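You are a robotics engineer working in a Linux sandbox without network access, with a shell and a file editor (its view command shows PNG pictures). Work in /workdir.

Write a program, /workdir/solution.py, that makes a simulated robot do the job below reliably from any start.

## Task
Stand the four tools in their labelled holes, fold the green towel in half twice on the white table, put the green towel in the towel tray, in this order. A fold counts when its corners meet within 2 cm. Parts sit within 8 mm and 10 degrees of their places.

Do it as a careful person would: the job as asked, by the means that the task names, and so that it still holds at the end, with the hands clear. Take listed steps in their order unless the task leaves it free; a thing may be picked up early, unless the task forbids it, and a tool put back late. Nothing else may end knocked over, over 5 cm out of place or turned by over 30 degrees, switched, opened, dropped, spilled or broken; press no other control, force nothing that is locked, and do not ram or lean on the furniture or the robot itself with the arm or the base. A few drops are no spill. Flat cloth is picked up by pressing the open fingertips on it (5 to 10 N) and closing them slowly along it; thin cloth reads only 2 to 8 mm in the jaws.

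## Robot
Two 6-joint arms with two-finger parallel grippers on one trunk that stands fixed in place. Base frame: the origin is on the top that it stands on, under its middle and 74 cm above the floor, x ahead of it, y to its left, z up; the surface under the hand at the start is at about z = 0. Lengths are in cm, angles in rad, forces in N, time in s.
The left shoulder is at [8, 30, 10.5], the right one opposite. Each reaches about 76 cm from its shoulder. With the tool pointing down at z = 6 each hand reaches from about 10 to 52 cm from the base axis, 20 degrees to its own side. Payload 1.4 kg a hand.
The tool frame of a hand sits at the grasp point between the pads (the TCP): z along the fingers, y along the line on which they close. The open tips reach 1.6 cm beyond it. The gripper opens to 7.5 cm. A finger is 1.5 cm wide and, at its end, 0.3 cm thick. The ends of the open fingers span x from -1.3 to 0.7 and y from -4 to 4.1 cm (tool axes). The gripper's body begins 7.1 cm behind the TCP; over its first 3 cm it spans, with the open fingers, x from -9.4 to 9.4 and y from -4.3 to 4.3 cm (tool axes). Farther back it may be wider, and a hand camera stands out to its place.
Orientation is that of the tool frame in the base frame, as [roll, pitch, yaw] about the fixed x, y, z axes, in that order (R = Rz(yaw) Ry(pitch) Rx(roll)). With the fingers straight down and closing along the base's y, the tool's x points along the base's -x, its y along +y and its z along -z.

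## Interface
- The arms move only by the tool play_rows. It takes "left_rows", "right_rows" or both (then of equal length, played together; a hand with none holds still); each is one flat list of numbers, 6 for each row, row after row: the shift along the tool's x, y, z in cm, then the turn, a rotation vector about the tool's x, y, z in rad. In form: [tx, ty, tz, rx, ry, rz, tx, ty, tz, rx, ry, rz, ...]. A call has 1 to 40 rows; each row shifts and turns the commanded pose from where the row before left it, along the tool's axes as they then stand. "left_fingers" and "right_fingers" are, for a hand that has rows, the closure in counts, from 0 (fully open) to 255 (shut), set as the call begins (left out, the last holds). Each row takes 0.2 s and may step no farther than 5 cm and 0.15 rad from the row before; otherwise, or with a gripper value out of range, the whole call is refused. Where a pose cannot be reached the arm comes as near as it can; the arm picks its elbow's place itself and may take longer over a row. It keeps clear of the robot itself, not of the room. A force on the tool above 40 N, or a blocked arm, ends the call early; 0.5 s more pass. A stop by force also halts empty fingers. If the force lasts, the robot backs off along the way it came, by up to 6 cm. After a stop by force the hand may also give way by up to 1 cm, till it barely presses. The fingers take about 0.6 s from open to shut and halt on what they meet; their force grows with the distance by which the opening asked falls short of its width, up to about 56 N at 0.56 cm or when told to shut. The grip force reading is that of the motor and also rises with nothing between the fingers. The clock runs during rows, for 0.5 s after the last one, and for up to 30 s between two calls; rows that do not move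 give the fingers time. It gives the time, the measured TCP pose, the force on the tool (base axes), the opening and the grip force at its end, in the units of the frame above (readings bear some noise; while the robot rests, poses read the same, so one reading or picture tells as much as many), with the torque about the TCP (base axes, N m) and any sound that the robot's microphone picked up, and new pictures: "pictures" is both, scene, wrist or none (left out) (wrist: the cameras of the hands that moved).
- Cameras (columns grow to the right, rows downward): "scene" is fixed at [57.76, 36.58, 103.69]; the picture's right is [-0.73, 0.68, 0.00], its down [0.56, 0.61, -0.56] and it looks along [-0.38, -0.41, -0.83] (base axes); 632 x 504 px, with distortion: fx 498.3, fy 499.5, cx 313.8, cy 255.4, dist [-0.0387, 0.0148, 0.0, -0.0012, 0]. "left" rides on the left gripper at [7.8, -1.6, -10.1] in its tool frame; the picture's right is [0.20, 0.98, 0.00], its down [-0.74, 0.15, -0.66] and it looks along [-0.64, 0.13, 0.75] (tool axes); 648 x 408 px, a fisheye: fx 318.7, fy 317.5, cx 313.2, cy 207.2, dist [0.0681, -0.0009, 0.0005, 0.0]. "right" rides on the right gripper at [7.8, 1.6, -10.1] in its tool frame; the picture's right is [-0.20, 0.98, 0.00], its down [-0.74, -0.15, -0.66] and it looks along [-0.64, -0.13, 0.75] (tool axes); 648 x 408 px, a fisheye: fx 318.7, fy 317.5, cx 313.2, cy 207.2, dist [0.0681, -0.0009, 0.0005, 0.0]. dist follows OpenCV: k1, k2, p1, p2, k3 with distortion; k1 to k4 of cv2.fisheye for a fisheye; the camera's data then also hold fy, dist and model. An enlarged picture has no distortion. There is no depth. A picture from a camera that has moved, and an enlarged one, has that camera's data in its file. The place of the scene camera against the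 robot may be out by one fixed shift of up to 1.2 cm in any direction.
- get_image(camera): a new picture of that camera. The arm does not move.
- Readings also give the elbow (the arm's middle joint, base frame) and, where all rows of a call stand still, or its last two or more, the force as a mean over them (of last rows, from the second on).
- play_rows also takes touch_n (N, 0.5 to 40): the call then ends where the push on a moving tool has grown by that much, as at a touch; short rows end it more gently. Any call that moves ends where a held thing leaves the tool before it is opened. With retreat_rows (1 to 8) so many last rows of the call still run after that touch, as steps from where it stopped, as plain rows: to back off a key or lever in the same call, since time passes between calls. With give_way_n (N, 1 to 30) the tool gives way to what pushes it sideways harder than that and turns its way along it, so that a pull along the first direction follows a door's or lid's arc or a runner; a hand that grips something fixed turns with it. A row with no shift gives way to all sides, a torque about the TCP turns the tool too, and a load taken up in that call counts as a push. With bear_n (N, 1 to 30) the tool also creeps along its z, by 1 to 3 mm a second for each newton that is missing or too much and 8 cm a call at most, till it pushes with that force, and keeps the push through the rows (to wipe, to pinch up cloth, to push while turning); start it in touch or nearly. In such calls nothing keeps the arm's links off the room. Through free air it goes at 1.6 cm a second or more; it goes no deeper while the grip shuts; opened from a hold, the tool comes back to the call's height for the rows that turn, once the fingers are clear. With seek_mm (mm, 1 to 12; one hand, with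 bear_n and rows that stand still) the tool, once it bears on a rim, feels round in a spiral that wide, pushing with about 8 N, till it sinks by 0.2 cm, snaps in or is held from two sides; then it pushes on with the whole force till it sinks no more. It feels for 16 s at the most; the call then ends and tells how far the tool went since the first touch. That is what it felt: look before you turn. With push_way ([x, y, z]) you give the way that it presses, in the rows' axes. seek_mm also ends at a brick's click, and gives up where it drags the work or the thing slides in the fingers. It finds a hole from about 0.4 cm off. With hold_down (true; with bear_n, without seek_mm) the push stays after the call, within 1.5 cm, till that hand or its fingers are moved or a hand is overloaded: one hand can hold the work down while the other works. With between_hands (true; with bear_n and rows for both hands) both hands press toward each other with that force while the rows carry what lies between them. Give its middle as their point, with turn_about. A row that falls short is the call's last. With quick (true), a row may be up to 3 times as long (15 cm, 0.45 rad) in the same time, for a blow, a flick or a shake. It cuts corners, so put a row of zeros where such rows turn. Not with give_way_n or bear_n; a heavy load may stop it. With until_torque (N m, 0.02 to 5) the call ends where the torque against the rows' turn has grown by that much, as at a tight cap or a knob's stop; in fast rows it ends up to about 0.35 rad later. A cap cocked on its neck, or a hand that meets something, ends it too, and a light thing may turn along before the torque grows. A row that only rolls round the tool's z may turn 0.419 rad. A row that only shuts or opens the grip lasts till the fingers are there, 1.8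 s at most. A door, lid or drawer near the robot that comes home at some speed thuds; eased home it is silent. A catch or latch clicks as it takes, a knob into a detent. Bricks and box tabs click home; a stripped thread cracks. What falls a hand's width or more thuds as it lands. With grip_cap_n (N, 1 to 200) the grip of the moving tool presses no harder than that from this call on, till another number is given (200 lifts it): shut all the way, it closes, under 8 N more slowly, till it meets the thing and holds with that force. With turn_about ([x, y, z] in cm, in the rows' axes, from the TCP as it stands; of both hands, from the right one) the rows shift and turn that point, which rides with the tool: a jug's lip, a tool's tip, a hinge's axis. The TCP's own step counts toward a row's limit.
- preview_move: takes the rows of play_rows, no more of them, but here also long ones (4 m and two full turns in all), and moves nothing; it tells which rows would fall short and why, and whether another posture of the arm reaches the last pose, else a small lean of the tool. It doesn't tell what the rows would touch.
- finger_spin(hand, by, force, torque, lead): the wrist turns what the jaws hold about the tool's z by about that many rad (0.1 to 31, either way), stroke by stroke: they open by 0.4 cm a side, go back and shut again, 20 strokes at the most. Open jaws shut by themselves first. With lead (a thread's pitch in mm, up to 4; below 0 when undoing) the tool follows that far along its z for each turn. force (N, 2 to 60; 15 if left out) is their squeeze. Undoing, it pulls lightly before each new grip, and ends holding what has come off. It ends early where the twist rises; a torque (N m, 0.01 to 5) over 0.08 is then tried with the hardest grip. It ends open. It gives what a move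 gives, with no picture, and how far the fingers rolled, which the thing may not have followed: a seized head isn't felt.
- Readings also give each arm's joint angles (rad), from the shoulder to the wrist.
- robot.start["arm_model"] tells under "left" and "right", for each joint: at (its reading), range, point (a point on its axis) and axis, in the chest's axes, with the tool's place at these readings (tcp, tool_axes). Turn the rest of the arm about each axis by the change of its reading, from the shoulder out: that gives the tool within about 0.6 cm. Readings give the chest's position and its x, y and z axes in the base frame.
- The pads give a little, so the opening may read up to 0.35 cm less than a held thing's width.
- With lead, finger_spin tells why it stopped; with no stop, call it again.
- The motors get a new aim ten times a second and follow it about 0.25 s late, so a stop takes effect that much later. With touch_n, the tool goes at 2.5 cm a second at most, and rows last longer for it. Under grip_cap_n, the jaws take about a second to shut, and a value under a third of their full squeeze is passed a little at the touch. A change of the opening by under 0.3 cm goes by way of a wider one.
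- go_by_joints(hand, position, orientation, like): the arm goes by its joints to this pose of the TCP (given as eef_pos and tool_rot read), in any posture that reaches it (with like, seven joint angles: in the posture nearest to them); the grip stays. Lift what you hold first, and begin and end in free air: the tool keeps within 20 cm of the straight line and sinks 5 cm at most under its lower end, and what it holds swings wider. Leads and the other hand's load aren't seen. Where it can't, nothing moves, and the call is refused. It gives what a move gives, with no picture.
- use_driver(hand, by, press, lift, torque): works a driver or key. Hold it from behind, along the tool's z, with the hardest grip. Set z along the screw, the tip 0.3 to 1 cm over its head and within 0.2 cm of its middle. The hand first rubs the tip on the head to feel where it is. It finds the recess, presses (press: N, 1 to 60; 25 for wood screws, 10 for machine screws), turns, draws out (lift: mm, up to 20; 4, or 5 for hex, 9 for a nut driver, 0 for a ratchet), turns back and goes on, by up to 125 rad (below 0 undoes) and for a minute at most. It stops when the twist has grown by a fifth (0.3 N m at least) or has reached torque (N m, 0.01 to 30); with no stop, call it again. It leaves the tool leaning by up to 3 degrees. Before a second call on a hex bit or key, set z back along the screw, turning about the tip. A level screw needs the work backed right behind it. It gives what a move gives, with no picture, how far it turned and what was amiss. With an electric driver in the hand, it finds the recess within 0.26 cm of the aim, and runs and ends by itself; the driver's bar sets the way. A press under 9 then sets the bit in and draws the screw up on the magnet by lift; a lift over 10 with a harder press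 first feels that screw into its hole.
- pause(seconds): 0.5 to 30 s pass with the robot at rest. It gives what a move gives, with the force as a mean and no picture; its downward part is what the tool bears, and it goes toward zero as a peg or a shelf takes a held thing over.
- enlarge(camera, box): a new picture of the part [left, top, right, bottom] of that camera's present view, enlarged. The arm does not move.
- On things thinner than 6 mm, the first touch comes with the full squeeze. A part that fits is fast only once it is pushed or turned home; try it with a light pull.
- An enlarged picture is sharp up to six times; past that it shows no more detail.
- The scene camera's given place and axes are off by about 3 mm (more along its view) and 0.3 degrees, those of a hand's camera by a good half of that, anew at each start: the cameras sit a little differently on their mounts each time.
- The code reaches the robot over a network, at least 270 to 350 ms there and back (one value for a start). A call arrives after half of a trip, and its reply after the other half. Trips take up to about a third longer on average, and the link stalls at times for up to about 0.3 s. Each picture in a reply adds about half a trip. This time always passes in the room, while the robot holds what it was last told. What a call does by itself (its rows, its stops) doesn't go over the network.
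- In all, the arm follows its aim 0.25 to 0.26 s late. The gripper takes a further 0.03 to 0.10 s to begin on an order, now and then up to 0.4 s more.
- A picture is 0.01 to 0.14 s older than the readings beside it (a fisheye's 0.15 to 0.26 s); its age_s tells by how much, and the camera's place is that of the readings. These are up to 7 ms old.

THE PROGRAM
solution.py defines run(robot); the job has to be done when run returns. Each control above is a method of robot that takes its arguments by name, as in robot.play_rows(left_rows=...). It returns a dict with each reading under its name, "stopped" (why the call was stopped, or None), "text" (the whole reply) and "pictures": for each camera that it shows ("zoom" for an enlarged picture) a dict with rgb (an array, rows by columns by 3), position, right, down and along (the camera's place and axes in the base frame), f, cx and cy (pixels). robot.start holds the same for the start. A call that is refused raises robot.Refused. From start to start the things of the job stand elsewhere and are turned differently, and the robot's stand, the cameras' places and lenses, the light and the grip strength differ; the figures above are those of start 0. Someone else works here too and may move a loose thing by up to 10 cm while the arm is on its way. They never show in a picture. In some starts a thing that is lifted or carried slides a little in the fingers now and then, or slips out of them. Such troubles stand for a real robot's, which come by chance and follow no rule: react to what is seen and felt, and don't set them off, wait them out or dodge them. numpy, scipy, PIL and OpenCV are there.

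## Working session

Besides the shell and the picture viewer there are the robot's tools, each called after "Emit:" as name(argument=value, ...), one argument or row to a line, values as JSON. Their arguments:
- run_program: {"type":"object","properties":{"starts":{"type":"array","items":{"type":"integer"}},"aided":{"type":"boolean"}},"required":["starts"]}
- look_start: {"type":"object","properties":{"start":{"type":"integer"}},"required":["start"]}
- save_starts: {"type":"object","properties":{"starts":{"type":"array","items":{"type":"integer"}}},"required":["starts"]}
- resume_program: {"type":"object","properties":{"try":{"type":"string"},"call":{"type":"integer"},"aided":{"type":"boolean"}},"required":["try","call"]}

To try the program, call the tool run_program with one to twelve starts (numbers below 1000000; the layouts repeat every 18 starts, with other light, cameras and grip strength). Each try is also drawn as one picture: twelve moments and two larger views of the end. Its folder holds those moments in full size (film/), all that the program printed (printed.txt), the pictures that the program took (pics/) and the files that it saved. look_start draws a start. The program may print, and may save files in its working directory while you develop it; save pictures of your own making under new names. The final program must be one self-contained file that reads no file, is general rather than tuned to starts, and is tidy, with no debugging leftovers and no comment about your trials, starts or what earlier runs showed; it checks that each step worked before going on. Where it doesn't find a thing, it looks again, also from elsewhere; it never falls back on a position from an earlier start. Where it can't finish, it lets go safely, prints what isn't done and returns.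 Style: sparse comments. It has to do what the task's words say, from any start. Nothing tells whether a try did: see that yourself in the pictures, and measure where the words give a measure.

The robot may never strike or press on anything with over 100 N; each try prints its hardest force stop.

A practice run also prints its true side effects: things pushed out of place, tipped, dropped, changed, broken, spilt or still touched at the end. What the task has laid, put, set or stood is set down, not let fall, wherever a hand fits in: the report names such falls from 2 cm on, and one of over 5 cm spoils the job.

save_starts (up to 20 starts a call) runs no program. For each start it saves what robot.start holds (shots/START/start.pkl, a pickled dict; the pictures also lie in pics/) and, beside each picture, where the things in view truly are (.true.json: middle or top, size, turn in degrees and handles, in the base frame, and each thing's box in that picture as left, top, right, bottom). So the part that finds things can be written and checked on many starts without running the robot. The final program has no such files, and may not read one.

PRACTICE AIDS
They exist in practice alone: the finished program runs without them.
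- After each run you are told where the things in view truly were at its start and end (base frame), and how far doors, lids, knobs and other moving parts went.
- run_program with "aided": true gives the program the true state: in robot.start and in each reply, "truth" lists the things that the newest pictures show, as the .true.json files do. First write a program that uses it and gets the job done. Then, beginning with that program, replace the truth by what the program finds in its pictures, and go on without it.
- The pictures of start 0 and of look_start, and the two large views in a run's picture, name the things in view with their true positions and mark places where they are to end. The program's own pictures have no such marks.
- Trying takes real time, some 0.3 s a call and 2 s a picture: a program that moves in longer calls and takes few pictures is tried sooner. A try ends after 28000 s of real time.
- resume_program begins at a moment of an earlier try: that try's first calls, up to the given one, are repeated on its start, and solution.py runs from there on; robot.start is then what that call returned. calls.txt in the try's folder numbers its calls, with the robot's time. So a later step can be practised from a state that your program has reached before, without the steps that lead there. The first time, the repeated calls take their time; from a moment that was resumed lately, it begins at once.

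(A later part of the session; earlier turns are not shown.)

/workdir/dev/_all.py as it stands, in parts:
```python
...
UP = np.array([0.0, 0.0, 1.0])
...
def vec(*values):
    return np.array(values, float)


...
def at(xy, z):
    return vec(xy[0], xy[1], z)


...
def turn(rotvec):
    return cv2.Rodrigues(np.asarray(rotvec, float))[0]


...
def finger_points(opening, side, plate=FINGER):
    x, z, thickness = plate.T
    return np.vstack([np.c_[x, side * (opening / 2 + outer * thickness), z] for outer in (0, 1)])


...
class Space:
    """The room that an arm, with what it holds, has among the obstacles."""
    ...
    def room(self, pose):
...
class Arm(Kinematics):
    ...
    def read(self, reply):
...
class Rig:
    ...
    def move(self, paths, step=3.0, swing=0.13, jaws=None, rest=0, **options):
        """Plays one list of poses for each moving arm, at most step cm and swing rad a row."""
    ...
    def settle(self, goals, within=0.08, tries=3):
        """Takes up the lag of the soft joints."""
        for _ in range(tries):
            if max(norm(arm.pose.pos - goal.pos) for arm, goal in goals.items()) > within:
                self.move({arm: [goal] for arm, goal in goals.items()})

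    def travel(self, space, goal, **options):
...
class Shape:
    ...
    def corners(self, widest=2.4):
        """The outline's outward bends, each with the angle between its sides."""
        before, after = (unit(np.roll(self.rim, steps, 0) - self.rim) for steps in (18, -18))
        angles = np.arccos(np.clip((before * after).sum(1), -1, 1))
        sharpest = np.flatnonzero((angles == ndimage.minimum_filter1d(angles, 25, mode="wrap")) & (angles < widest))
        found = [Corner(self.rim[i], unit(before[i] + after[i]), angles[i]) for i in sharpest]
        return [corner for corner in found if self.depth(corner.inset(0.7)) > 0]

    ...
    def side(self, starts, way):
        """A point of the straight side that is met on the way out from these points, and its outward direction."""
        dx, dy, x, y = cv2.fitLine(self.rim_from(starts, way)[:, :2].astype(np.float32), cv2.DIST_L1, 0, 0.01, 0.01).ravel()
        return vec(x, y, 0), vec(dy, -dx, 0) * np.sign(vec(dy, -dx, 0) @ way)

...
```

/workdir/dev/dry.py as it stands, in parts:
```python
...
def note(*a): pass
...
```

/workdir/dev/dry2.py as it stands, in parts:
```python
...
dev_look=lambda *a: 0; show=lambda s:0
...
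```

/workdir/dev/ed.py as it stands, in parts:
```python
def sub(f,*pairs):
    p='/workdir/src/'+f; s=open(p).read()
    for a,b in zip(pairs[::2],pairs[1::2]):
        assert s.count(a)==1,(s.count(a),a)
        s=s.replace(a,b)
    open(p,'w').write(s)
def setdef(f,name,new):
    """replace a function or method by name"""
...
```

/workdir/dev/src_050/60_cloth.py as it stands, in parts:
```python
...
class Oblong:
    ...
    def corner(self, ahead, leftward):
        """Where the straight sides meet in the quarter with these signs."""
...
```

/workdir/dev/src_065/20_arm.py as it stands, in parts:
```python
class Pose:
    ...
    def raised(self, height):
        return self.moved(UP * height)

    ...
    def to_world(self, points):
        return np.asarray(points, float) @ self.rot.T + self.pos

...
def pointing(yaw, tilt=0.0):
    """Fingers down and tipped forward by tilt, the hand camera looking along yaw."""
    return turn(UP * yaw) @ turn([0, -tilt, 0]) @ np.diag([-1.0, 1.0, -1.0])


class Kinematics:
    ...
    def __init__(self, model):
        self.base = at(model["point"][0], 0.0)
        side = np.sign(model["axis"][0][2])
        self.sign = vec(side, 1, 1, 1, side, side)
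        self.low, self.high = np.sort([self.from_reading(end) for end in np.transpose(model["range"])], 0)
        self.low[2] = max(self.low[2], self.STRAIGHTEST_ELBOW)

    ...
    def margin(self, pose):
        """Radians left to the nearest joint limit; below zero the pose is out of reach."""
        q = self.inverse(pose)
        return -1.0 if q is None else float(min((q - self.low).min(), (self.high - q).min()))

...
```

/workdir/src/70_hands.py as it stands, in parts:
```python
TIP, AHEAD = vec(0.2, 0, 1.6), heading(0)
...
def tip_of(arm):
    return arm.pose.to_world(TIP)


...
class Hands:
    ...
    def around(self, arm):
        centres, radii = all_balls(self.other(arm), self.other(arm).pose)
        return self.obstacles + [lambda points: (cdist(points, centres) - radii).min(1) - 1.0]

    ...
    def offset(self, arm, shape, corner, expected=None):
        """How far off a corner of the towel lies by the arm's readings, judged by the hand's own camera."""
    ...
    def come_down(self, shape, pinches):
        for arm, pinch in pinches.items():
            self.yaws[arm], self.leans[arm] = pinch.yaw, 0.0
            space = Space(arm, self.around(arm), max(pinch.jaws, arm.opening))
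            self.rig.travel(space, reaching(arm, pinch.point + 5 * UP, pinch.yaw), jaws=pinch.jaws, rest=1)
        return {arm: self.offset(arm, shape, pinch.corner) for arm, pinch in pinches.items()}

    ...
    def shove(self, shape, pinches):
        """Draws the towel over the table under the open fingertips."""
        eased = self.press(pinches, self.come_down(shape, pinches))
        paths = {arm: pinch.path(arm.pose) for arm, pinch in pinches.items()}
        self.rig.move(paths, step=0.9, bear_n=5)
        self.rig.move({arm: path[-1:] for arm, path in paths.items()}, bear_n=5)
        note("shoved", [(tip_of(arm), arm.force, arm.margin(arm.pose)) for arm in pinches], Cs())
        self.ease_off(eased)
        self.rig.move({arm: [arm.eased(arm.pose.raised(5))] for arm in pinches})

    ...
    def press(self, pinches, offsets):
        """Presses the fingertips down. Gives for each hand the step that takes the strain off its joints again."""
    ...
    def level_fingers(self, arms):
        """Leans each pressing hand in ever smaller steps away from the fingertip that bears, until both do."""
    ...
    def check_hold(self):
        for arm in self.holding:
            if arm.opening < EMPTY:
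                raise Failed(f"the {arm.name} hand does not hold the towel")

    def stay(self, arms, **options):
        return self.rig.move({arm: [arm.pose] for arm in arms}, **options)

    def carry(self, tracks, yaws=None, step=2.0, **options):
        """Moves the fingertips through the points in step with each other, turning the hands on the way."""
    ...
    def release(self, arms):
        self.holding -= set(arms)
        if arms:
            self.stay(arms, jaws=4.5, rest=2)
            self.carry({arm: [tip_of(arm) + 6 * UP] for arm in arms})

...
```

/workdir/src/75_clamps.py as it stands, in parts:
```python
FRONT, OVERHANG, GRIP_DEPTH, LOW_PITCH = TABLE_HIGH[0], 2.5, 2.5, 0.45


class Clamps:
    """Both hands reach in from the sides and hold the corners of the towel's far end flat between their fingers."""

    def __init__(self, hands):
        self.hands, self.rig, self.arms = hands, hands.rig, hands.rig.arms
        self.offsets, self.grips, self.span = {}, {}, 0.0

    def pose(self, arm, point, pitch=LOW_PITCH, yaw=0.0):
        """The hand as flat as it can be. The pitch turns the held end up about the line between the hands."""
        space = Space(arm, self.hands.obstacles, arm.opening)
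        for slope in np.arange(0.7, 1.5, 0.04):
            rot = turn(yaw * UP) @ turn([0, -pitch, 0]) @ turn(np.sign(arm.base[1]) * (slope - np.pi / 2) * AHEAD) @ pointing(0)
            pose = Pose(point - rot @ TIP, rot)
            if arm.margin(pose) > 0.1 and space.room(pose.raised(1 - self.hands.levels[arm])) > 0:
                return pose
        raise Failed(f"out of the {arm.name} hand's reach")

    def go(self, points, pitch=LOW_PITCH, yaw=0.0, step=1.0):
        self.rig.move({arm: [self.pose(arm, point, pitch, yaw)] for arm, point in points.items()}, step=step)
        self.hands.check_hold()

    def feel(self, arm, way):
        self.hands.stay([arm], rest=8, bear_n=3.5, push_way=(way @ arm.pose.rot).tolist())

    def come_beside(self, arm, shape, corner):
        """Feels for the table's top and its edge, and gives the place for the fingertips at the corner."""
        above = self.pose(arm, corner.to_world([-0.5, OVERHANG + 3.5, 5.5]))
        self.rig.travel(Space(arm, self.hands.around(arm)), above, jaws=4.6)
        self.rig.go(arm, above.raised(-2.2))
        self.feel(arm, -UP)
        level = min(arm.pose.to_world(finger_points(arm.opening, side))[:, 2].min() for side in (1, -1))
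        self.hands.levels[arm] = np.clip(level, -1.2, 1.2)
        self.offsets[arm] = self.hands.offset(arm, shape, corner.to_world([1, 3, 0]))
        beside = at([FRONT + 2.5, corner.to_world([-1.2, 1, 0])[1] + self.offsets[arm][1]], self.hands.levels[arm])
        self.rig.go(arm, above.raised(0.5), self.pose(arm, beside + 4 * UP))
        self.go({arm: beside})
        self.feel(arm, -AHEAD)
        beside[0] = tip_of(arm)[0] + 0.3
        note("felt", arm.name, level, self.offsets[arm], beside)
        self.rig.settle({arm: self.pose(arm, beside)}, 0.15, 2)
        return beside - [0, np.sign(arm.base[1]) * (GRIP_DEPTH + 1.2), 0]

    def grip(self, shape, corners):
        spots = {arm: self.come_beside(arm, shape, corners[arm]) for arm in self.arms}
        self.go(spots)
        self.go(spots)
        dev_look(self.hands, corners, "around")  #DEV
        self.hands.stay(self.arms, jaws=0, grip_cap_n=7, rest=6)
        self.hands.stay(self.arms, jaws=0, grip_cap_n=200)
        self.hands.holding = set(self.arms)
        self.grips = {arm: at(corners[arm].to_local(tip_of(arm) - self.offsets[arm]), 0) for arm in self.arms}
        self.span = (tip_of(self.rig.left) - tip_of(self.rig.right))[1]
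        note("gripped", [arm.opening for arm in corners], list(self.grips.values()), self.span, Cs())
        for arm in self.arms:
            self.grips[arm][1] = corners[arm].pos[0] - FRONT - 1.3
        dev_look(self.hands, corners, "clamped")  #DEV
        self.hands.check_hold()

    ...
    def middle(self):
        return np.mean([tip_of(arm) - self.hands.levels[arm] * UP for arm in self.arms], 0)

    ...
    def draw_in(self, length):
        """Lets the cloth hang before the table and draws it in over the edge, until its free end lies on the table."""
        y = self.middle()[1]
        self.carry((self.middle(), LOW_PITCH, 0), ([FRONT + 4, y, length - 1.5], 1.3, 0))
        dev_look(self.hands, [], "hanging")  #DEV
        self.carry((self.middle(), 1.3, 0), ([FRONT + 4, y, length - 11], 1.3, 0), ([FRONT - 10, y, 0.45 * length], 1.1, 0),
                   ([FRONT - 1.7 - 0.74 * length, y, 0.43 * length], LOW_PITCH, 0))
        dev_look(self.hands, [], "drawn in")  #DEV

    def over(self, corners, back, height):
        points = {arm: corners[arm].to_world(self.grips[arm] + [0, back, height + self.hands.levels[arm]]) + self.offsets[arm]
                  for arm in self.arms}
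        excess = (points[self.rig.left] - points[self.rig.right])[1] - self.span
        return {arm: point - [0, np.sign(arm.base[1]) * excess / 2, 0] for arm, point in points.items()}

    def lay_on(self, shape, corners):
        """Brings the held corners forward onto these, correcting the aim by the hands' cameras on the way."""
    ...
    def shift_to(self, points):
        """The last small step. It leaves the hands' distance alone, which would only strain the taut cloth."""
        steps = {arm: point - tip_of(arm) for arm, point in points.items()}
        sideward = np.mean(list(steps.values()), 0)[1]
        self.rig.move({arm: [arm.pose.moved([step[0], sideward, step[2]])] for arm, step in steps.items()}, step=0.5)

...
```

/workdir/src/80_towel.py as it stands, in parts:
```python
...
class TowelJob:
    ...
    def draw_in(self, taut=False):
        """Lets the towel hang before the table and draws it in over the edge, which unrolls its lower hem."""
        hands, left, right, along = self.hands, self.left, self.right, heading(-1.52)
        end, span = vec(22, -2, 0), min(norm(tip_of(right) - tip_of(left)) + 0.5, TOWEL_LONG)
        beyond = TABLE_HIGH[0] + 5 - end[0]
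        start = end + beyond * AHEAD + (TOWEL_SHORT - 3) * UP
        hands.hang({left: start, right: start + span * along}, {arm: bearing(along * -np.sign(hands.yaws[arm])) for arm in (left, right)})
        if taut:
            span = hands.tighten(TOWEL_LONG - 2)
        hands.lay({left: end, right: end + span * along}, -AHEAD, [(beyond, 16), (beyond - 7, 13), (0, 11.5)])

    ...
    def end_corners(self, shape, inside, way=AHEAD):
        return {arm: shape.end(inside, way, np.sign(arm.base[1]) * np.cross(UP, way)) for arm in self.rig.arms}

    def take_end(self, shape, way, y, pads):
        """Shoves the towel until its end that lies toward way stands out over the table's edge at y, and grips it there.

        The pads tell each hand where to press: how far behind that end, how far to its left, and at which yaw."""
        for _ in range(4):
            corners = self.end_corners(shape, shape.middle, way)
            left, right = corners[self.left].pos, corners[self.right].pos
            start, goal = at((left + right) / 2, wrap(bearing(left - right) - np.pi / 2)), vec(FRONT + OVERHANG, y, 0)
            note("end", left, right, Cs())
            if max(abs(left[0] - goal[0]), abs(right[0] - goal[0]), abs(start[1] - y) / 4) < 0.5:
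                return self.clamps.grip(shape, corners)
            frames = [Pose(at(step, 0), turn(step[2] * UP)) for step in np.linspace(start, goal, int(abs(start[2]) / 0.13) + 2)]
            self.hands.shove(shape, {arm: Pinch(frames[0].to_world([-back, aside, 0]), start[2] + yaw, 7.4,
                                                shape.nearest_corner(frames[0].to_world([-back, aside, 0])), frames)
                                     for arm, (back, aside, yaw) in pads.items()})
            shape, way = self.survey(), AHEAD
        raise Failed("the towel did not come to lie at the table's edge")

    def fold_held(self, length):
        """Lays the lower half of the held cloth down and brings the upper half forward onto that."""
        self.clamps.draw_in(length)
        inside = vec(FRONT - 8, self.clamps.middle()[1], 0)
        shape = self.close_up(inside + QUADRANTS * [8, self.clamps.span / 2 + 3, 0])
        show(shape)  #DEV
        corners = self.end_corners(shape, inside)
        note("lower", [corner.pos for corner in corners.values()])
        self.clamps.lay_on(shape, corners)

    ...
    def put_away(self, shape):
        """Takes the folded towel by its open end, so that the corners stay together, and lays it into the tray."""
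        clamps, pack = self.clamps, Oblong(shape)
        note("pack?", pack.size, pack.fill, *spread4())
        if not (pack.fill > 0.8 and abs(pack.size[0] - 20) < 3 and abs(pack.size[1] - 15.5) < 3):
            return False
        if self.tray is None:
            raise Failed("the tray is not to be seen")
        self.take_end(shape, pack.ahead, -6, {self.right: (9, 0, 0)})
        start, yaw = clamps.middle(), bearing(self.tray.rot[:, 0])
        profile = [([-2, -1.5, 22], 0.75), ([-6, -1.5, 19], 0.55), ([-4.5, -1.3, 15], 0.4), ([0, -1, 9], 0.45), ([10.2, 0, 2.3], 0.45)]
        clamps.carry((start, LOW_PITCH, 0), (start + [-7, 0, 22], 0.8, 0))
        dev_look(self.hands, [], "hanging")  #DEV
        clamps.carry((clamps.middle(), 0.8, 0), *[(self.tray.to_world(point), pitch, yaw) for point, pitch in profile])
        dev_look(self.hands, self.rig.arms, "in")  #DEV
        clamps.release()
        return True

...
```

View /workdir/v/m.png

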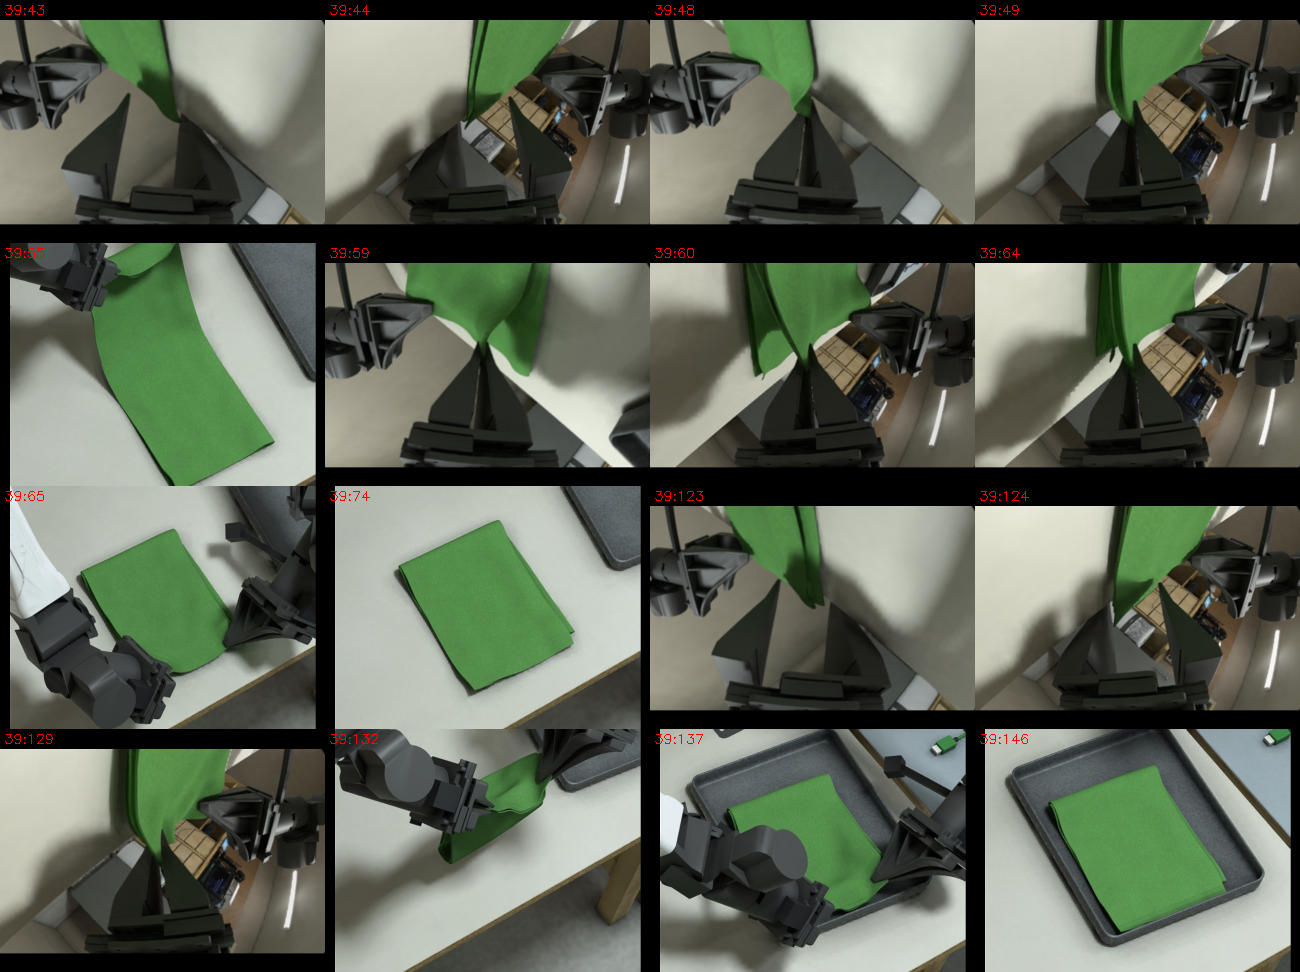

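```bash
cd /workdir && python3 - <<'E'
exec(open('/workdir/dev/ed.py').read())
f='75_clamps.py'
sub(f,'TABLE_HIGH[0], 2.5, 2.5, 0.45','TABLE_HIGH[0], 2.3, 2.4, 0.45',
'self.offsets, self.grips, self.span = {}, {}, 0.0','self.pitches, self.grips, self.span = {}, {}, 0.0',
'def pose(self, arm, point, pitch=LOW_PITCH, yaw=0.0):','def pose(self, arm, point, pitch, yaw=0.0):',
'''            rot = turn(yaw * UP) @ turn([0, -pitch, 0]) @ turn(np.sign(arm.base[1]) * (slope - np.pi / 2) * AHEAD) @ pointing(0)
            pose = Pose(point - rot @ TIP, rot)
''','''            pose = sideways(arm, point, slope, pitch, yaw)
''',
'space.room(pose.raised(1 - self.hands.levels[arm])) > 0','space.room(pose.raised((1.5 if point[0] > FRONT else 0.5) - self.hands.levels[arm])) > 0',
'''        """The hand as flat as it can be. The pitch turns the held end up about the line between the hands."""
''','''        """The hand at as low a slope as it can take."""
''',
'''

class Clamps:''','''

def sideways(arm, point, slope, pitch, yaw=0.0):
    """The hand reaching in and down from its own side. The pitch turns the held end up about the line between the hands."""
    rot = turn(yaw * UP) @ turn([0, -pitch, 0]) @ turn(arm.side * (slope - np.pi / 2) * AHEAD) @ pointing(0)
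    return Pose(point - rot @ TIP, rot)


class Clamps:''',
'([FRONT + 4, y, length - 1.5], 1.3, 0))','([FRONT + 4, y, length - 0.5], 1.3, 0))',
'[FRONT - 1.7 - 0.74 * length, y, 0.43 * length]','[FRONT + 1.5 - 0.76 * length, y, 0.43 * length]')
setdef(f,'go','''    def go(self, points, step=1.0):
        self.rig.move({arm: [self.pose(arm, point, self.pitches[arm])] for arm, point in points.items()}, step=step)
        self.hands.check_hold()
''')
setdef(f,'come_beside','''    def come_beside(self, arm, shape, corner):
        """Feels for the table's top and its edge, and gives the place for the fingertips at the corner."""
        beside = at([FRONT + 2.4, corner.to_world([-1.8, 1, 0])[1]], 0)
        pitch = self.pitches[arm] = next((pitch for pitch in np.arange(0, LOW_PITCH, 0.05)
                                          if arm.margin(sideways(arm, beside + 3 * UP, 0.7, pitch)) > 0.12), LOW_PITCH)
        above = self.pose(arm, corner.to_world([-0.3, OVERHANG + 3.5, 6]), pitch)
        self.rig.travel(Space(arm, self.hands.around(arm)), above, jaws=6.0)
        self.rig.go(arm, above.raised(-2))
        self.feel(arm, -UP)
        level = min(arm.pose.to_world(finger_points(arm.opening, side))[:, 2].min() for side in (1, -1))
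        self.hands.levels[arm] = np.clip(level, -1.2, 1.2)
        beside += [0, self.hands.offset(arm, shape, corner.to_world([1, 3, 0]))[1], self.hands.levels[arm] - 0.3]
        self.rig.go(arm, above.raised(0.5), self.pose(arm, beside + 4 * UP, pitch + 0.1))
        self.go({arm: beside})
        self.feel(arm, -AHEAD)
        beside[0] = tip_of(arm)[0] + 0.3
        note("felt", arm.name, level, pitch, beside)
        self.rig.settle({arm: self.pose(arm, beside, pitch)}, 0.15, 2)
        return beside - [0, arm.side * (GRIP_DEPTH + 1.8), 0]
''')
setdef(f,'grip','''    def grip(self, shape, corners):
        spots = {arm: self.come_beside(arm, shape, corners[arm]) for arm in self.arms}
        self.go(spots)
        self.go(spots)
        dev_look(self.hands, corners, "around")  #DEV
        self.hands.stay(self.arms, jaws=0, grip_cap_n=7, rest=6)
        self.hands.stay(self.arms, jaws=0, grip_cap_n=200)
        self.hands.holding = set(self.arms)
        self.grips = {arm: at(tip_of(arm) - corners[arm].pos, self.hands.levels[arm]) for arm in self.arms}
        self.span = (tip_of(self.rig.left) - tip_of(self.rig.right))[1]
        note("gripped", [arm.opening for arm in corners], list(self.grips.values()), self.span)
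        dev_look(self.hands, corners, "clamped")  #DEV
        self.hands.check_hold()
''')
setdef(f,'over','''    def over(self, corners, back, height):
        points = {arm: corners[arm].pos + self.grips[arm] + [-back, 0, height] for arm in self.arms}
        excess = (points[self.rig.left] - points[self.rig.right])[1] - self.span
        return {arm: point - [0, arm.side * excess / 2, 0] for arm, point in points.items()}
''')
setdef(f,'lay_on','''    def lay_on(self, corners):
        """Brings the held corners forward onto these."""
        self.carry(*[(point, LOW_PITCH, 0) for point in (self.middle(), np.mean(list(self.over(corners, 7, 6.5).values()), 0))])
        self.go(self.over(corners, 1.2, 2))
        self.shift_to(self.over(corners, 0.2, 1.4))
        dev_look(self.hands, self.arms, "low")  #DEV
        self.release()
''')
s=open('/workdir/src/'+f).read().replace('np.sign(arm.base[1])','arm.side'); open('/workdir/src/'+f,'w').write(s)
sub('20_arm.py','''        side = np.sign(model["axis"][0][2])
        self.sign = vec(side, 1, 1, 1, side, side)
''','''        self.side, sense = np.sign(self.base[1]), np.sign(model["axis"][0][2])
        self.sign = vec(sense, 1, 1, 1, sense, sense)
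''')
sub('80_towel.py','np.sign(arm.base[1])','arm.side','self.clamps.lay_on(shape, corners)','self.clamps.lay_on(corners)','abs(start[1] - y) / 4) < 0.5','abs(start[1] - y) / 4) < 0.6','([10.2, 0, 2.3], 0.45)','([9.6, 0, 1.8], 0.4)',
'end, span = vec(22, -2, 0), min','end, span = vec(24, -1, 0), min')
sub('70_hands.py','''        eased = self.press(pinches, self.come_down(shape, pinches))
        paths''','''        eased = self.press(pinches, self.come_down(shape, pinches))
        if len(pinches) == 1:
            self.level_fingers(pinches)
        paths''')
E
python3 dev/dry2.py 3 13; grep -n -i -E "cleaner|!|Trying|Giving|Not done" runs/063_start53/notes.txt | cut -c1-220 | head -40
```

```text
3 once True 0.05 461 | twice (Failed("out of the left hand's reach"), ['fold_held', 'draw_in', 'carry', 'pose'], array([54.  , -1.15, 38.05]), np.float64(1.3), np.float64(0.0)) 0.07 317 | put (Failed("out of the left hand's reach"), ['carry', 'pose'], array([38.95, 23.84,  1.85]), np.float64(0.4), np.float64(-0.12159265358979354)) 0.13 221 | 
13 once True 0.05 461 | twice (Failed("out of the left hand's reach"), ['fold_held', 'draw_in', 'carry', 'pose'], array([54.  , -1.15, 38.05]), np.float64(1.3), np.float64(0.0)) 0.07 317 | put (Failed("out of the left hand's reach"), ['carry', 'pose'], array([36.81, 27.74,  1.85]), np.float64(0.4), np.float64(-0.04159265358979347)) 0.13 221 | 
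4:[5 13s] survey {'plate cleaner': (([ 31.18, -25.71,   5.8 ]), 90), 'bed glue': (([ 25.03, -35.31,   4.6 ]), 90), 'needle tube': (([ 30.04, -38.36,   3.7 ]), 90), 'brush': (([ 27.69, -53.41,   0.7 ]), -52)} []
12:[25 56s] survey {'plate cleaner': (([ 31.18, -25.72,   5.8 ]), 90), 'bed glue': (([ 25.03, -35.32,   4.6 ]), 90), 'brush': (([ 27.7 , -53.41,   0.7 ]), -52)} ['needle tube']
20:[47 95s] survey {'plate cleaner': (([ 31.18, -25.72,   5.8 ]), 90), 'brush': (([ 27.7 , -53.41,   0.7 ]), -52)} ['needle tube', 'bed glue']
21:[47 95s] plan plate cleaner 1.6 {'yaw': (0.17), 'tilt': 0.3, 'cost': (0.45), 'jaws': 5.9, 'rise': 7.8} [-1.19 -0.2   0.51  0.96  0.01  0.04]
22:[49 99s] hole plate cleaner [] [-0.37 -2.49  0.99] [ 0.09 -0.01  0.  ] [-0.79  3.66] 0.34 [0.96 0.56]
23:[51 105s] seen plate cleaner (([ 1.03,  0.27, -0.05]), ([-2.34, -0.9 , -0.05]))
26:   ! 58 stopped in row 19 (right hand): the held thing left the tool; the commanded pose is now the measured one ['stopped in row 19 (right hand): the held thing left the tool; the commanded pose is now the measured o
27:Trying again: stopped in row 19 (right hand): the held thing left the tool
28:[61 126s] in hole? plate cleaner [ 0.15 -0.12 -4.01] [-9.11  9.66] [0. 0.]
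29:[62 126s] in hole? plate cleaner [-0.73  0.06  1.15] [-1.56  8.36] [0. 0.]
30:[63 126s] in hole? plate cleaner [ 0.03 -0.   -3.03] [-9.49  8.66] [0. 0.]
31:[65 132s] in hole? plate cleaner [-0.05 -0.05 -2.87] [1.68 3.1 ] [0. 0.]
32:[67 135s] in hole? plate cleaner [-0.09 -0.26 -4.3 ] [3.43 9.83] [0. 0.]
33:[69 139s] in hole? plate cleaner [0. 0. 0.] [0. 0.] [0. 0.]
34:[71 143s] in hole? plate cleaner [0. 0. 0.] [0. 0.] [0. 0.]
35:[73 149s] in hole? plate cleaner [0. 0. 0.] [0. 0.] [0. 0.]
36:[75 154s] in hole? plate cleaner [ 0.23  0.05 -2.66] [-7.77 -1.84] [0. 0.]
44:[88 185s] in hole? plate cleaner [-0.56  0.26  0.72] [-10.18   9.15] [0. 0.]
46:[89 185s] in hole? plate cleaner [-0.73  0.07  1.17] [-1.72  8.37] [0. 0.]
47:[91 191s] in hole? plate cleaner [ 0.03 -0.   -3.03] [-9.49  8.66] [0. 0.]
48:[93 196s] in hole? plate cleaner [ 0.01 -0.28 -4.3 ] [-0.37  9.3 ] [0. 0.]
49:[95 199s] in hole? plate cleaner [-0.08 -0.27 -4.33] [ 2.9  10.06] [0. 0.]
50:[97 204s] in hole? plate cleaner [0. 0. 0.] [0. 0.] [0. 0.]
51:[99 207s] in hole? plate cleaner [0. 0. 0.] [0. 0.] [0. 0.]
52:[101 213s] in hole? plate cleaner [0. 0. 0.] [0. 0.] [0. 0.]
53:[103 218s] in hole? plate cleaner [ 0.14  0.03 -2.75] [-6.09 -2.08] [0. 0.]
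56:   ! 104 None ["right hand out of reach, approached as far as the arm can: row 30 (row 30: the arm would meet the robot's body; short by 0.4 cm and 0.105 rad)"]
64:[126 273s] in hole? plate cleaner [ 0.16 -0.12 -3.99] [-9.18  9.78] [0. 0.]
65:[127 273s] in hole? plate cleaner [-0.72  0.07  1.17] [-1.67  8.32] [0. 0.]
66:[129 278s] in hole? plate cleaner [ 0.03 -0.   -3.03] [-9.49  8.66] [0. 0.]
67:[131 283s] in hole? plate cleaner [-0.02 -0.28 -4.31] [0.52 9.26] [0. 0.]
68:[133 286s] in hole? plate cleaner [-0.07 -0.28 -4.36] [ 2.52 10.01] [0. 0.]
69:[135 291s] in hole? plate cleaner [0. 0. 0.] [0. 0.] [0. 0.]
70:[137 294s] in hole? plate cleaner [0. 0. 0.] [0. 0.] [0. 0.]
71:[139 300s] in hole? plate cleaner [0. 0. 0.] [0. 0.] [0. 0.]
72:[141 305s] in hole? plate cleaner [ 0.2   0.08 -2.26] [-9.36 -1.92] [0. 0.]
74:[141 305s] TOOLS DONE ['the plate cleaner is not in its hole'] [([15.5, -43.8, 4.1], 0, 0.4), ([15.6, -48.4, 5.0], 0, 0.4), ([61.3, -25.1, -72.2], 90, -74.2), ([15.9, -38.9, 6.9], 5, 0.3)]
75:Not done: the plate cleaner is not in its hole
76:Not done: the towel is not folded twice
77:Not done: the folded towel is not in the tray
```

```bash
cd /workdir && cat src/50_tools.py
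```

```text
PAD = vec(-0.3, 0, 0)
TOOL_GRIP_N = 45
HOLE_SEARCH = [(0, 0), (0, 0), (-0.35, 0), (0.35, 0), (0, 0.3), (0, -0.3), (-0.7, 0), (0.7, 0),
               (-0.4, 0.35), (0.4, -0.35), (0.4, 0.35), (-0.4, -0.35), (-1.05, 0), (1.05, 0)]


def aligning(a, b):
    """The least rotation that takes direction a to direction b."""
    axis = np.cross(a, b)
    return turn(unit(axis) * np.arctan2(norm(axis), a @ b))


def tool_in_hand(pose, hand):
    return Pose(hand.to_local(pose.pos), hand.rot.T @ pose.rot)


def hand_holding(pose, held):
    rot = pose.rot @ held.rot.T
    return Pose(pose.pos - rot @ held.pos, rot)


def load_of(tool, held):
    heights = np.linspace(tool.radius, tool.length - tool.radius, 7)
    return held.to_world(heights[:, None] * UP), np.full(len(heights), tool.radius)


def upright_at(point):
    return [Pose(point, turn(UP * yaw)) for yaw in np.radians(np.arange(0, 360, 10))]


class TopGrip:
    """Takes a standing tool from above."""

    def __init__(self, tool, yaw, tilt, cost):
        self.tool, self.yaw, self.tilt, self.cost = tool, yaw, tilt, cost
        self.jaws, self.rise = 2 * tool.radius + 2.4, tool.length - tool.grip + 3.2

    def pose(self, where, tilt=None):
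        rot = pointing(self.yaw, self.tilt if tilt is None else tilt)
        return Pose(where.to_world(self.tool.grip * UP) - rot @ PAD, rot)


class SideGrip:
    """Takes a lying tool, the fingers slanting toward its foot (or its head if reversed), tips just off the table."""

    def __init__(self, tool, along, tilt, cost, lean=0.0, reverse=False):
        self.tool, self.along, self.tilt, self.cost, self.lean, self.reverse = tool, along, tilt, cost, lean, reverse
        self.jaws, self.rise = 2 * tool.radius + 2.2, tool.radius + 3.8

    def pose(self, where, tilt=None):
        yaw = bearing(where.rot[:, 2]) + (0 if self.reverse else np.pi)
        rot = turn(self.lean * where.rot[:, 2]) @ pointing(yaw, self.tilt if tilt is None else tilt)
        tips = where.to_world((self.along + 0.4) * UP) - UP * min(self.tool.radius - 0.1 - 2 * abs(self.lean), 1.2)
        return Pose(tips - min((rot @ vec(x, 0, z) for x, z, _ in FINGER[:2]), key=lambda tip: tip[2]), rot)


class Transfer:
    """A way to move a tool: the grip, the hand's pose at the far end and the least room at either end."""

    def __init__(self, grip=None, goal=None, room=-9.0, score=-99.0):
        self.grip, self.goal, self.room, self.score = grip, goal, room, score


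def best_of(transfers):
    return max(transfers, key=lambda transfer: transfer.score, default=Transfer())


class ToolJob:
    def __init__(self, rig):
        self.rig, self.arm = rig, rig.right
        self.rack, self.loose, self.placed, self.held = None, {}, {}, None
        self.handled, self.sightings, self.failures = [], [], dict.fromkeys(TOOLS, 0)

    def others(self, tool=None):
        return {other: pose for other, pose in {**self.loose, **self.placed}.items() if other is not tool}

    def obstacles(self, without=None):
        found = [rod(pose.to_world(0.5 * UP), pose.to_world((tool.length - tool.radius + 0.2) * UP), tool.radius)
                 for tool, pose in self.others(without).items()]
        return found + ([] if self.rack is None else [block(self.rack, RACK_SOLIDS[1][0])])

    def space(self, opening, without=None, held=None):
        return Space(self.arm, self.obstacles(without), opening, held and load_of(without, held))

    def mouth(self, tool):
        return self.rack.to_world(HOLES[tool.hole])

    def views(self):
        """Pictures of the table with the doubt in their camera's place, the handiest first."""
        for middle, half in (((29, -41), (20, 21)), ((28, 5), (22, 28)), ((0, -45), (16, 18))):
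            spots = Map(np.subtract(middle, half), np.add(middle, half), 5.0).points(2)
            self.rig.stand_aside(self.arm, spots, self.obstacles())
            yield self.rig.zoom(box_corners(at(middle, 5), at(half, 5))), 0.0
        for yaw, reach in ((-0.6, 22), (-1.1, 18), (0.1, 24), (0.9, 24), (-0.4, 33), (-1.7, 18)):
            lookout = Pose(self.arm.base + reach * heading(yaw) + 22 * UP, pointing(yaw, 0.4))
            self.rig.travel(self.space(FULL_OPENING), lookout, jaws=FULL_OPENING, rest=1)
            yield self.rig.hand_view(self.arm), 0.5

    def survey(self):
        """Finds the rack and every tool that is not yet in its hole."""
        self.loose = {}
        for view, doubt in self.views():
            for tool in [tool for tool in (CLEANER, GLUE, NEEDLES, BRUSH) if tool not in self.others()]:
                seat = self.rack and Pose(self.mouth(tool) - HOLE_DEPTH * UP, np.eye(3))
                if seat and tool in self.handled and stands_in_hole(view, tool, seat, self.others()):
                    self.placed[tool] = seat
                elif (pose := find_tool(view, tool, self.others(), doubt, self.rack)) is not None:
                    self.loose[tool] = pose
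            self.rack = self.rack or find_rack(view, self.others(), doubt)
            if self.rack is not None and len(self.others()) == len(TOOLS):
                break
        note("survey", {t.name: (p.to_world([0, 0, t.length / 2]), round(np.degrees(bearing(p.rot[:, 2])) + 90)) for t, p in self.loose.items()}, [t.name for t in self.placed])
        if self.rack is None:
            raise Failed("the rack is not to be seen")

    def room_to_pick(self, grip):
        grasp = grip.pose(self.loose[grip.tool])
        if min(self.arm.margin(grasp), self.arm.margin(grasp.raised(grip.rise))) < 0.04:
            return -9.0
        space = self.space(grip.jaws, grip.tool)
        return min(space.room(grasp.raised(height)) for height in (0, 2, grip.rise))

    def best_goal(self, tool, held, places, roll=0.0):
        """The best hand pose that brings the held tool to one of the places."""
        space, options = self.space(2 * tool.radius + 1.6, tool), []
        for place in places:
            goal = hand_holding(place, held)
            depth = HOLE_DEPTH if place.pos[2] > HOLE_DEPTH else 0
            spare = min(self.arm.margin(goal.raised(height)) for height in (-depth, 1))
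            if spare > 0.03:
                room = min(space.room(goal.raised(height)) for height in (0.2 - depth, -depth / 3, 1.5))
                score = min(room, 1.5) + 3 * min(spare, 0.12) - 0.2 * abs(self.arm.inverse(goal)[5] - roll)
                if not is_standing(place):
                    score -= abs(wrap(bearing(-place.rot[:, 2]) - bearing(goal.pos - self.arm.base)))
                options.append(Transfer(None, goal, room, score))
        return best_of(options)

    def plan(self, groups, places):
        """The best transfer by the roomiest grip of any of the groups."""
        options = []
        for grips in groups:
            room, grip = max(((min(self.room_to_pick(grip), 1.6), grip) for grip in grips),
                             key=lambda option: option[0] - option[1].cost)
            if room > 0:
                where = self.loose[grip.tool]
                grasp = grip.pose(where)
                end = self.best_goal(grip.tool, tool_in_hand(where, grasp), places, self.arm.inverse(grasp)[5])
                options.append(Transfer(grip, end.goal, min(room, end.room), room - grip.cost + end.score))
        return best_of(options)

    def free_spots(self, tool):
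        spots = [vec(x, y, 0) for x in range(28, 41, 4) for y in range(-48, -23, 4)]
        towel = find_towel(self.rig.scene)
        gaps = self.obstacles(tool) + [lambda spot: -towel.depth(spot)] * bool(towel)
        return sorted(spots, key=lambda spot: 0.1 * norm(spot - [34, -38, 0]) - min(12, *(g(spot) for g in gaps)))[:2]

    def standing_places(self, tool):
        return [place for spot in self.free_spots(tool) for place in upright_at(spot)]

    def lying_places(self, tool):
        spot = self.free_spots(tool)[0] + tool.radius * UP
        inward = bearing(self.arm.base - spot) + np.linspace(-1.5, 1.5, 11)
        return [lying(spot - tool.length / 2 * heading(direction), direction) for direction in inward]

    def plan_upright(self, tool):
        """Into its hole, or first onto the table for a fallen tool that can stand there."""
        where = self.loose[tool]
        if is_standing(where):
            outward = bearing(where.pos - self.arm.base)
            groups = [[TopGrip(tool, outward + off, tilt, 0.4 * abs(off) + 1.5 * tilt)
                       for off in np.radians(np.arange(-90, 91, 15))] for tilt in (0, 0.15, 0.3, 0.45)]
        else:
            spots = (4.8, 5.5) if tool is BRUSH else (tool.grip - 0.7,)
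            groups = [[SideGrip(tool, along, tilt, 0.7 - tilt)] for tilt in (0.68, 0.6, 0.52, 0.4) for along in spots]
        direct = is_standing(where) or tool is BRUSH
        return self.plan(groups, upright_at(self.mouth(tool)) if direct else self.standing_places(tool))

    def plan_clearing(self, tool):
        """To a spot where the hand has room to take the lying tool at a slant."""
        ways = list(product((0.45, 0.3, 0.6, 0.15), (0, 0.25, -0.2, 0.5), (0, 0.14, -0.14)))
        groups = [[SideGrip(tool, tool.length * part, tilt, abs(tilt) + abs(part - 0.45) + 2 * abs(lean), lean, reverse)
                   for part, tilt, lean in ways] for reverse in (False, True)]
        return self.plan(groups, self.lying_places(tool))

    def sight_hole(self, tool, entry):
        """Where the hole is by this posture's own readings, which err alike each time."""
        above, jaws = self.arm.eased(entry.raised(1.0), 0.02), 2 * tool.radius + 2.2
        self.rig.travel(self.space(max(jaws, self.arm.opening)), above, jaws=jaws)
        self.rig.settle({self.arm: above}, 0.5)
        view = self.rig.hand_view(self.arm)
        guess, spread, blurs = self.rack, vec(0.8, 0.8, 0.5, 0.03, 0.03, 0.05), (14, 8, 4, 2)
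        for hand, rack in self.sightings:
            if hand.angle_to(above) < 0.9:
                guess, spread, blurs = rack, vec(0.2, 0.2, 0.1, 0.006, 0.006, 0.012), (7, 3)
        cue = rack_cue(view, {other: Pose(guess.to_world(self.rack.to_local(pose.pos)), guess.rot @ self.rack.rot.T @ pose.rot)
                              for other, pose in self.others().items()})
        rack = fit_pose([cue], guess, spread, blurs)
        found = {other.hole: find_hole(view, rack, other.hole, 0.7) for other in TOOLS if other not in self.placed}
        holes = [hole for hole, (centre, contrast) in found.items()
                 if contrast > 0.35 and view.shows(view.project(centre), 22)]
        if holes:
            marks = Landmarks(view, HOLES[holes], view.project([found[hole][0] for hole in holes]))
            rack = fit_pose([cue, marks], guess, spread, (3,), start=rack)
        mouth, contrast = find_hole(view, rack, tool.hole)
        note("hole", tool.name, holes, mouth - self.mouth(tool), mouth - rack.to_world(HOLES[tool.hole]), np.degrees(rack.rot[:2, 2]), contrast, np.round(cue.agreement(rack), 2))
        if contrast < 0.25 and cue.agreement(rack)[0] < 0.92:
            self.sightings = []
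            raise Failed(f"the hole for the {tool.name} is not to be seen")
        self.sightings.append((above, rack))
        return mouth, unit(mouth - view.pos), unit(UP + rack.rot[:, 2])

    def pick(self, grip):
        rig, arm, tool = self.rig, self.arm, grip.tool
        where = self.loose[tool]
        lookouts = [arm.eased(grip.pose(where, tilt).raised(grip.rise), 0.02) for tilt in (0.25, grip.tilt)]
        space = self.space(max(arm.opening, grip.jaws))
        steeper = grip.tilt > 0.35 and lookouts[0] is not None and space.room(lookouts[0]) > 1.5
        rig.travel(space, lookouts[0 if steeper else 1], jaws=grip.jaws, rest=1)
        seen = find_tool(rig.hand_view(arm), tool, self.others(tool), 0.5, self.rack, where.rot[:, 2])
        note("seen", tool.name, seen and (seen.to_world(tool.grip * UP) - where.to_world(tool.grip * UP), np.degrees(seen.rot[:, 2] - where.rot[:, 2])))
        if seen is None or norm(seen.pos - where.pos) > 2.5 or seen.rot[:, 2] @ where.rot[:, 2] < 0.95:
            raise Failed(f"the {tool.name} is no longer where it was")
        grasp = grip.pose(seen)
        if is_standing(where):
            rig.go(arm, grasp.raised(grip.rise - 0.5), grasp.raised(1.0), step=1.2, touch_n=12)
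            rig.settle({arm: grasp}, 0.12)
        else:
            rig.go(arm, grasp.raised(grip.rise - 1.5), grasp.raised(1.0), step=1.2)
            rig.settle({arm: grasp.raised(1.0)}, 0.15)
            if rig.go(arm, grasp.raised(-2.0 if tool.radius < 1.2 else 0), step=0.2, touch_n=4)["stopped"]:
                note("table at", arm.pose.pos - grasp.pos, arm.force)
                seen = seen.raised(arm.pose.pos[2] - grasp.pos[2])
        self.handled.append(tool)
        rig.go(arm, arm.pose, jaws=0, grip_cap_n=TOOL_GRIP_N, rest=6)
        note("gripped", arm.opening, arm.pose.pos - grasp.pos, arm.force)
        self.check_hold(tool)
        self.held = tool_in_hand(seen, arm.pose)
        del self.loose[tool]
        rig.go(arm, arm.pose.raised(3), step=1.0)

    def holds(self, tool):
        return abs(self.arm.opening + 0.1 - 2 * tool.radius) < 0.55

    def check_hold(self, tool):
        if not self.holds(tool):
            raise Failed(f"the {tool.name} is not in the fingers")

    def sight_held(self, tool):
        """Looks at how the tool sits in the fingers, which centre it between them."""
        self.check_hold(tool)
        view, hand, held = self.rig.hand_view(self.arm), self.arm.pose, self.held
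        slanted = held.rot[2, 2] > -0.8
        pinch = held.to_local(vec(0, 0, 1) if slanted else PAD)[2]
        pivot = held.to_world(pinch * UP)
        guess = held.turned(aligning(held.rot[:, 2], unit(held.rot[:, 2] * [1, 0, 1])), pivot).moved([0, -pivot[1], 0])
        view.pos, view.rot = guess.to_local(hand.to_local(view.pos)), guess.rot.T @ hand.rot.T @ view.rot
        cue = tool_cue(view, tool, np.zeros(3), {})
        spread = [0, 0.15, 0.2, 0, 0.03, 0.05] if slanted else [0.2, 0.2, 0.2, 0.015, 0.015, 0]
        seen = fit_tool(cue, Pose(np.zeros(3), np.eye(3)), pinch, spread, (10, 5, 2.5, 1.5))
        note("held", guess.pos, seen.pos, np.degrees(seen.rot[:2, 2]), np.round(cue.agreement(seen), 2))
        self.held = Pose(guess.to_world(seen.pos), guess.rot @ seen.rot) if cue.agreement(seen)[0] > 0.6 else guess

    def carry(self, tool, goal):
        self.check_hold(tool)
        self.rig.travel(self.space(self.arm.opening, tool, self.held), self.arm.eased(goal, 0.02), step=2.5, rest=1)

    def plumb(self, rot, foot, normal=UP):
        """The hand's pose, turned about as rot, with the held tool upright and its foot at this point."""
        rot = aligning(rot @ self.held.rot[:, 2], normal) @ rot
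        return Pose(foot - rot @ self.held.pos, rot)

    def insert(self, tool, rot, mouth, sight, normal):
        """A camera is least sure along its line of sight; where the foot meets the rack, that doubt is settled."""
        rig, arm = self.rig, self.arm
        self.carry(tool, self.plumb(rot, mouth + 2.2 * UP))
        across = unit(rot[:, 1] * [1, 1, 0])
        for attempt, (ahead, aside) in enumerate(HOLE_SEARCH):
            if attempt % 6 < 2:
                self.sight_held(tool)
            entry = self.plumb(rot, mouth + ahead * np.cross(across, UP) + aside * across, normal)
            if attempt == 0:
                rig.go(arm, arm.eased(entry.moved(1.5 * normal), 0.01), entry.moved(0.8 * normal), step=0.6, swing=0.05)
            rig.settle({arm: entry.moved(0.8 * normal)})
            rig.go(arm, arm.pose.moved(-(HOLE_DEPTH + 2.5) * normal), step=0.3, touch_n=8)
            depth = (entry.pos - arm.pose.pos) @ normal
            note("lowered", depth, arm.force, arm.opening, truth_of(tool))
            if attempt == 0 and depth < 1.6:
                mouth = mouth - sight * depth / (sight @ normal)
            elif 0.7 < depth < HOLE_DEPTH - 0.5:
                rig.go(arm, arm.pose, rest=10, bear_n=8, push_way=(-normal @ arm.pose.rot).tolist())
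                depth = (entry.pos - arm.pose.pos) @ normal
                note("pushed", depth, arm.pose.pos - entry.pos, arm.force, arm.opening, truth_of(tool))
            self.check_hold(tool)
            if depth > HOLE_DEPTH - 1.0:
                return
            rig.go(arm, arm.eased(arm.pose.moved((max(depth, 0) + 0.9) * normal), 0.01), step=0.6, rest=1)
        raise Failed(f"the {tool.name} does not go into its hole")

    def let_go(self):
        rig, arm = self.rig, self.arm
        self.held = None
        rig.go(arm, arm.pose, jaws=min(arm.opening + 1.6, FULL_OPENING), rest=3)
        away = UP if arm.pose.rot[2, 2] < -0.75 else unit(0.3 * UP - arm.pose.rot[:, 2])
        path = [arm.eased(arm.pose.moved(distance * away), 0.02) for distance in (1.2, 2.4, 3.6)]
        rig.go(arm, arm.pose, *takewhile(bool, path), step=1.5)

    def set_down(self, tool, goal):
        self.carry(tool, goal.raised(2.0))
        if is_standing(Pose(goal.pos, goal.rot @ self.held.rot)):
            foot = goal.to_world(self.held.pos)
            self.sight_held(tool)
            goal = self.plumb(goal.rot, foot)
            self.rig.go(self.arm, goal.raised(1.5), step=0.6, swing=0.05)
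        self.rig.go(self.arm, goal.raised(-1.8), step=0.25, touch_n=4)
        note("set down", self.arm.pose.pos - goal.pos, truth_of(tool))
        self.let_go()

    def free_hand(self, tool):
        """Sets down what is still in the fingers."""
        if self.held is None or not self.holds(tool):
            return self.let_go()
        ends = [] if tool is BRUSH else [self.best_goal(tool, self.held, self.standing_places(tool))]
        if not ends or ends[0].room < 0.3:
            ends.append(self.best_goal(tool, self.held, self.lying_places(tool)))
        if best_of(ends).goal is None:
            raise Failed(f"there is no place to set the {tool.name} down")
        self.set_down(tool, best_of(ends).goal)

    def choose(self):
        """Tools on the rack come first, then standing ones, since they are in the way of the others."""
        def rank(tool):
            where = self.loose[tool]
            return self.failures[tool] // 2, where.pos[2] < RACK_TOP, not is_standing(where), tool is BRUSH

        plans = {}
        for tool in [tool for tool in TOOLS if tool in self.loose and rank(tool) == min(map(rank, self.loose))]:
            plans[tool] = self.plan_upright(tool)
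            if plans[tool].room > 0.9:
                break
        return max(plans.items(), key=lambda item: item[1].room)

    def advance(self, tool, plan):
        standing = is_standing(self.loose[tool])
        note("plan", tool.name, plan.room, plan.grip and {k: round(v, 2) for k, v in vars(plan.grip).items() if k != "tool"}, plan.goal and self.arm.inverse(plan.goal))
        direct = standing or tool is BRUSH
        if not standing and plan.room < (0.9 if self.handled.count(tool) % 3 < 2 else 0.1):
            clearing = self.plan_clearing(tool)
            note("clearing", clearing.room, clearing.grip and {k: round(v, 2) for k, v in vars(clearing.grip).items() if k != "tool"})
            if clearing.room > plan.room:
                plan, direct = clearing, False
        if plan.room < 0.1:
            raise Failed(f"there is no room to move the {tool.name}")
        if not direct:
            self.pick(plan.grip)
            return self.set_down(tool, plan.goal)
        hole = self.sight_hole(tool, plan.goal)
        self.pick(plan.grip)
        self.insert(tool, plan.goal.rot, *hole)
        seat = Pose(self.arm.pose.to_world(self.held.pos), self.arm.pose.rot @ self.held.rot)
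        self.let_go()
        if not stands_in_hole(self.rig.hand_view(self.arm), tool, seat, self.others()):
            self.loose[tool] = seat
            raise Failed(f"the {tool.name} does not seem to stand in its hole")
        self.placed[tool] = Pose(self.mouth(tool) - HOLE_DEPTH * UP, aligning(seat.rot[:, 2], UP) @ seat.rot)

    def run(self):
        for _ in range(20):
            if len(self.placed) < len(TOOLS):
                self.survey()
            if not self.loose or min(self.failures[tool] for tool in self.loose) >= 5:
                break
            tool, plan = self.choose()
            try:
                self.advance(tool, plan)
            except Failed as problem:
                print("Trying again:", problem)
                self.failures[tool] += 1
                self.free_hand(tool)

    def undone(self):
        return [f"the {tool.name} is not in its hole" for tool in TOOLS if tool not in self.placed]
```

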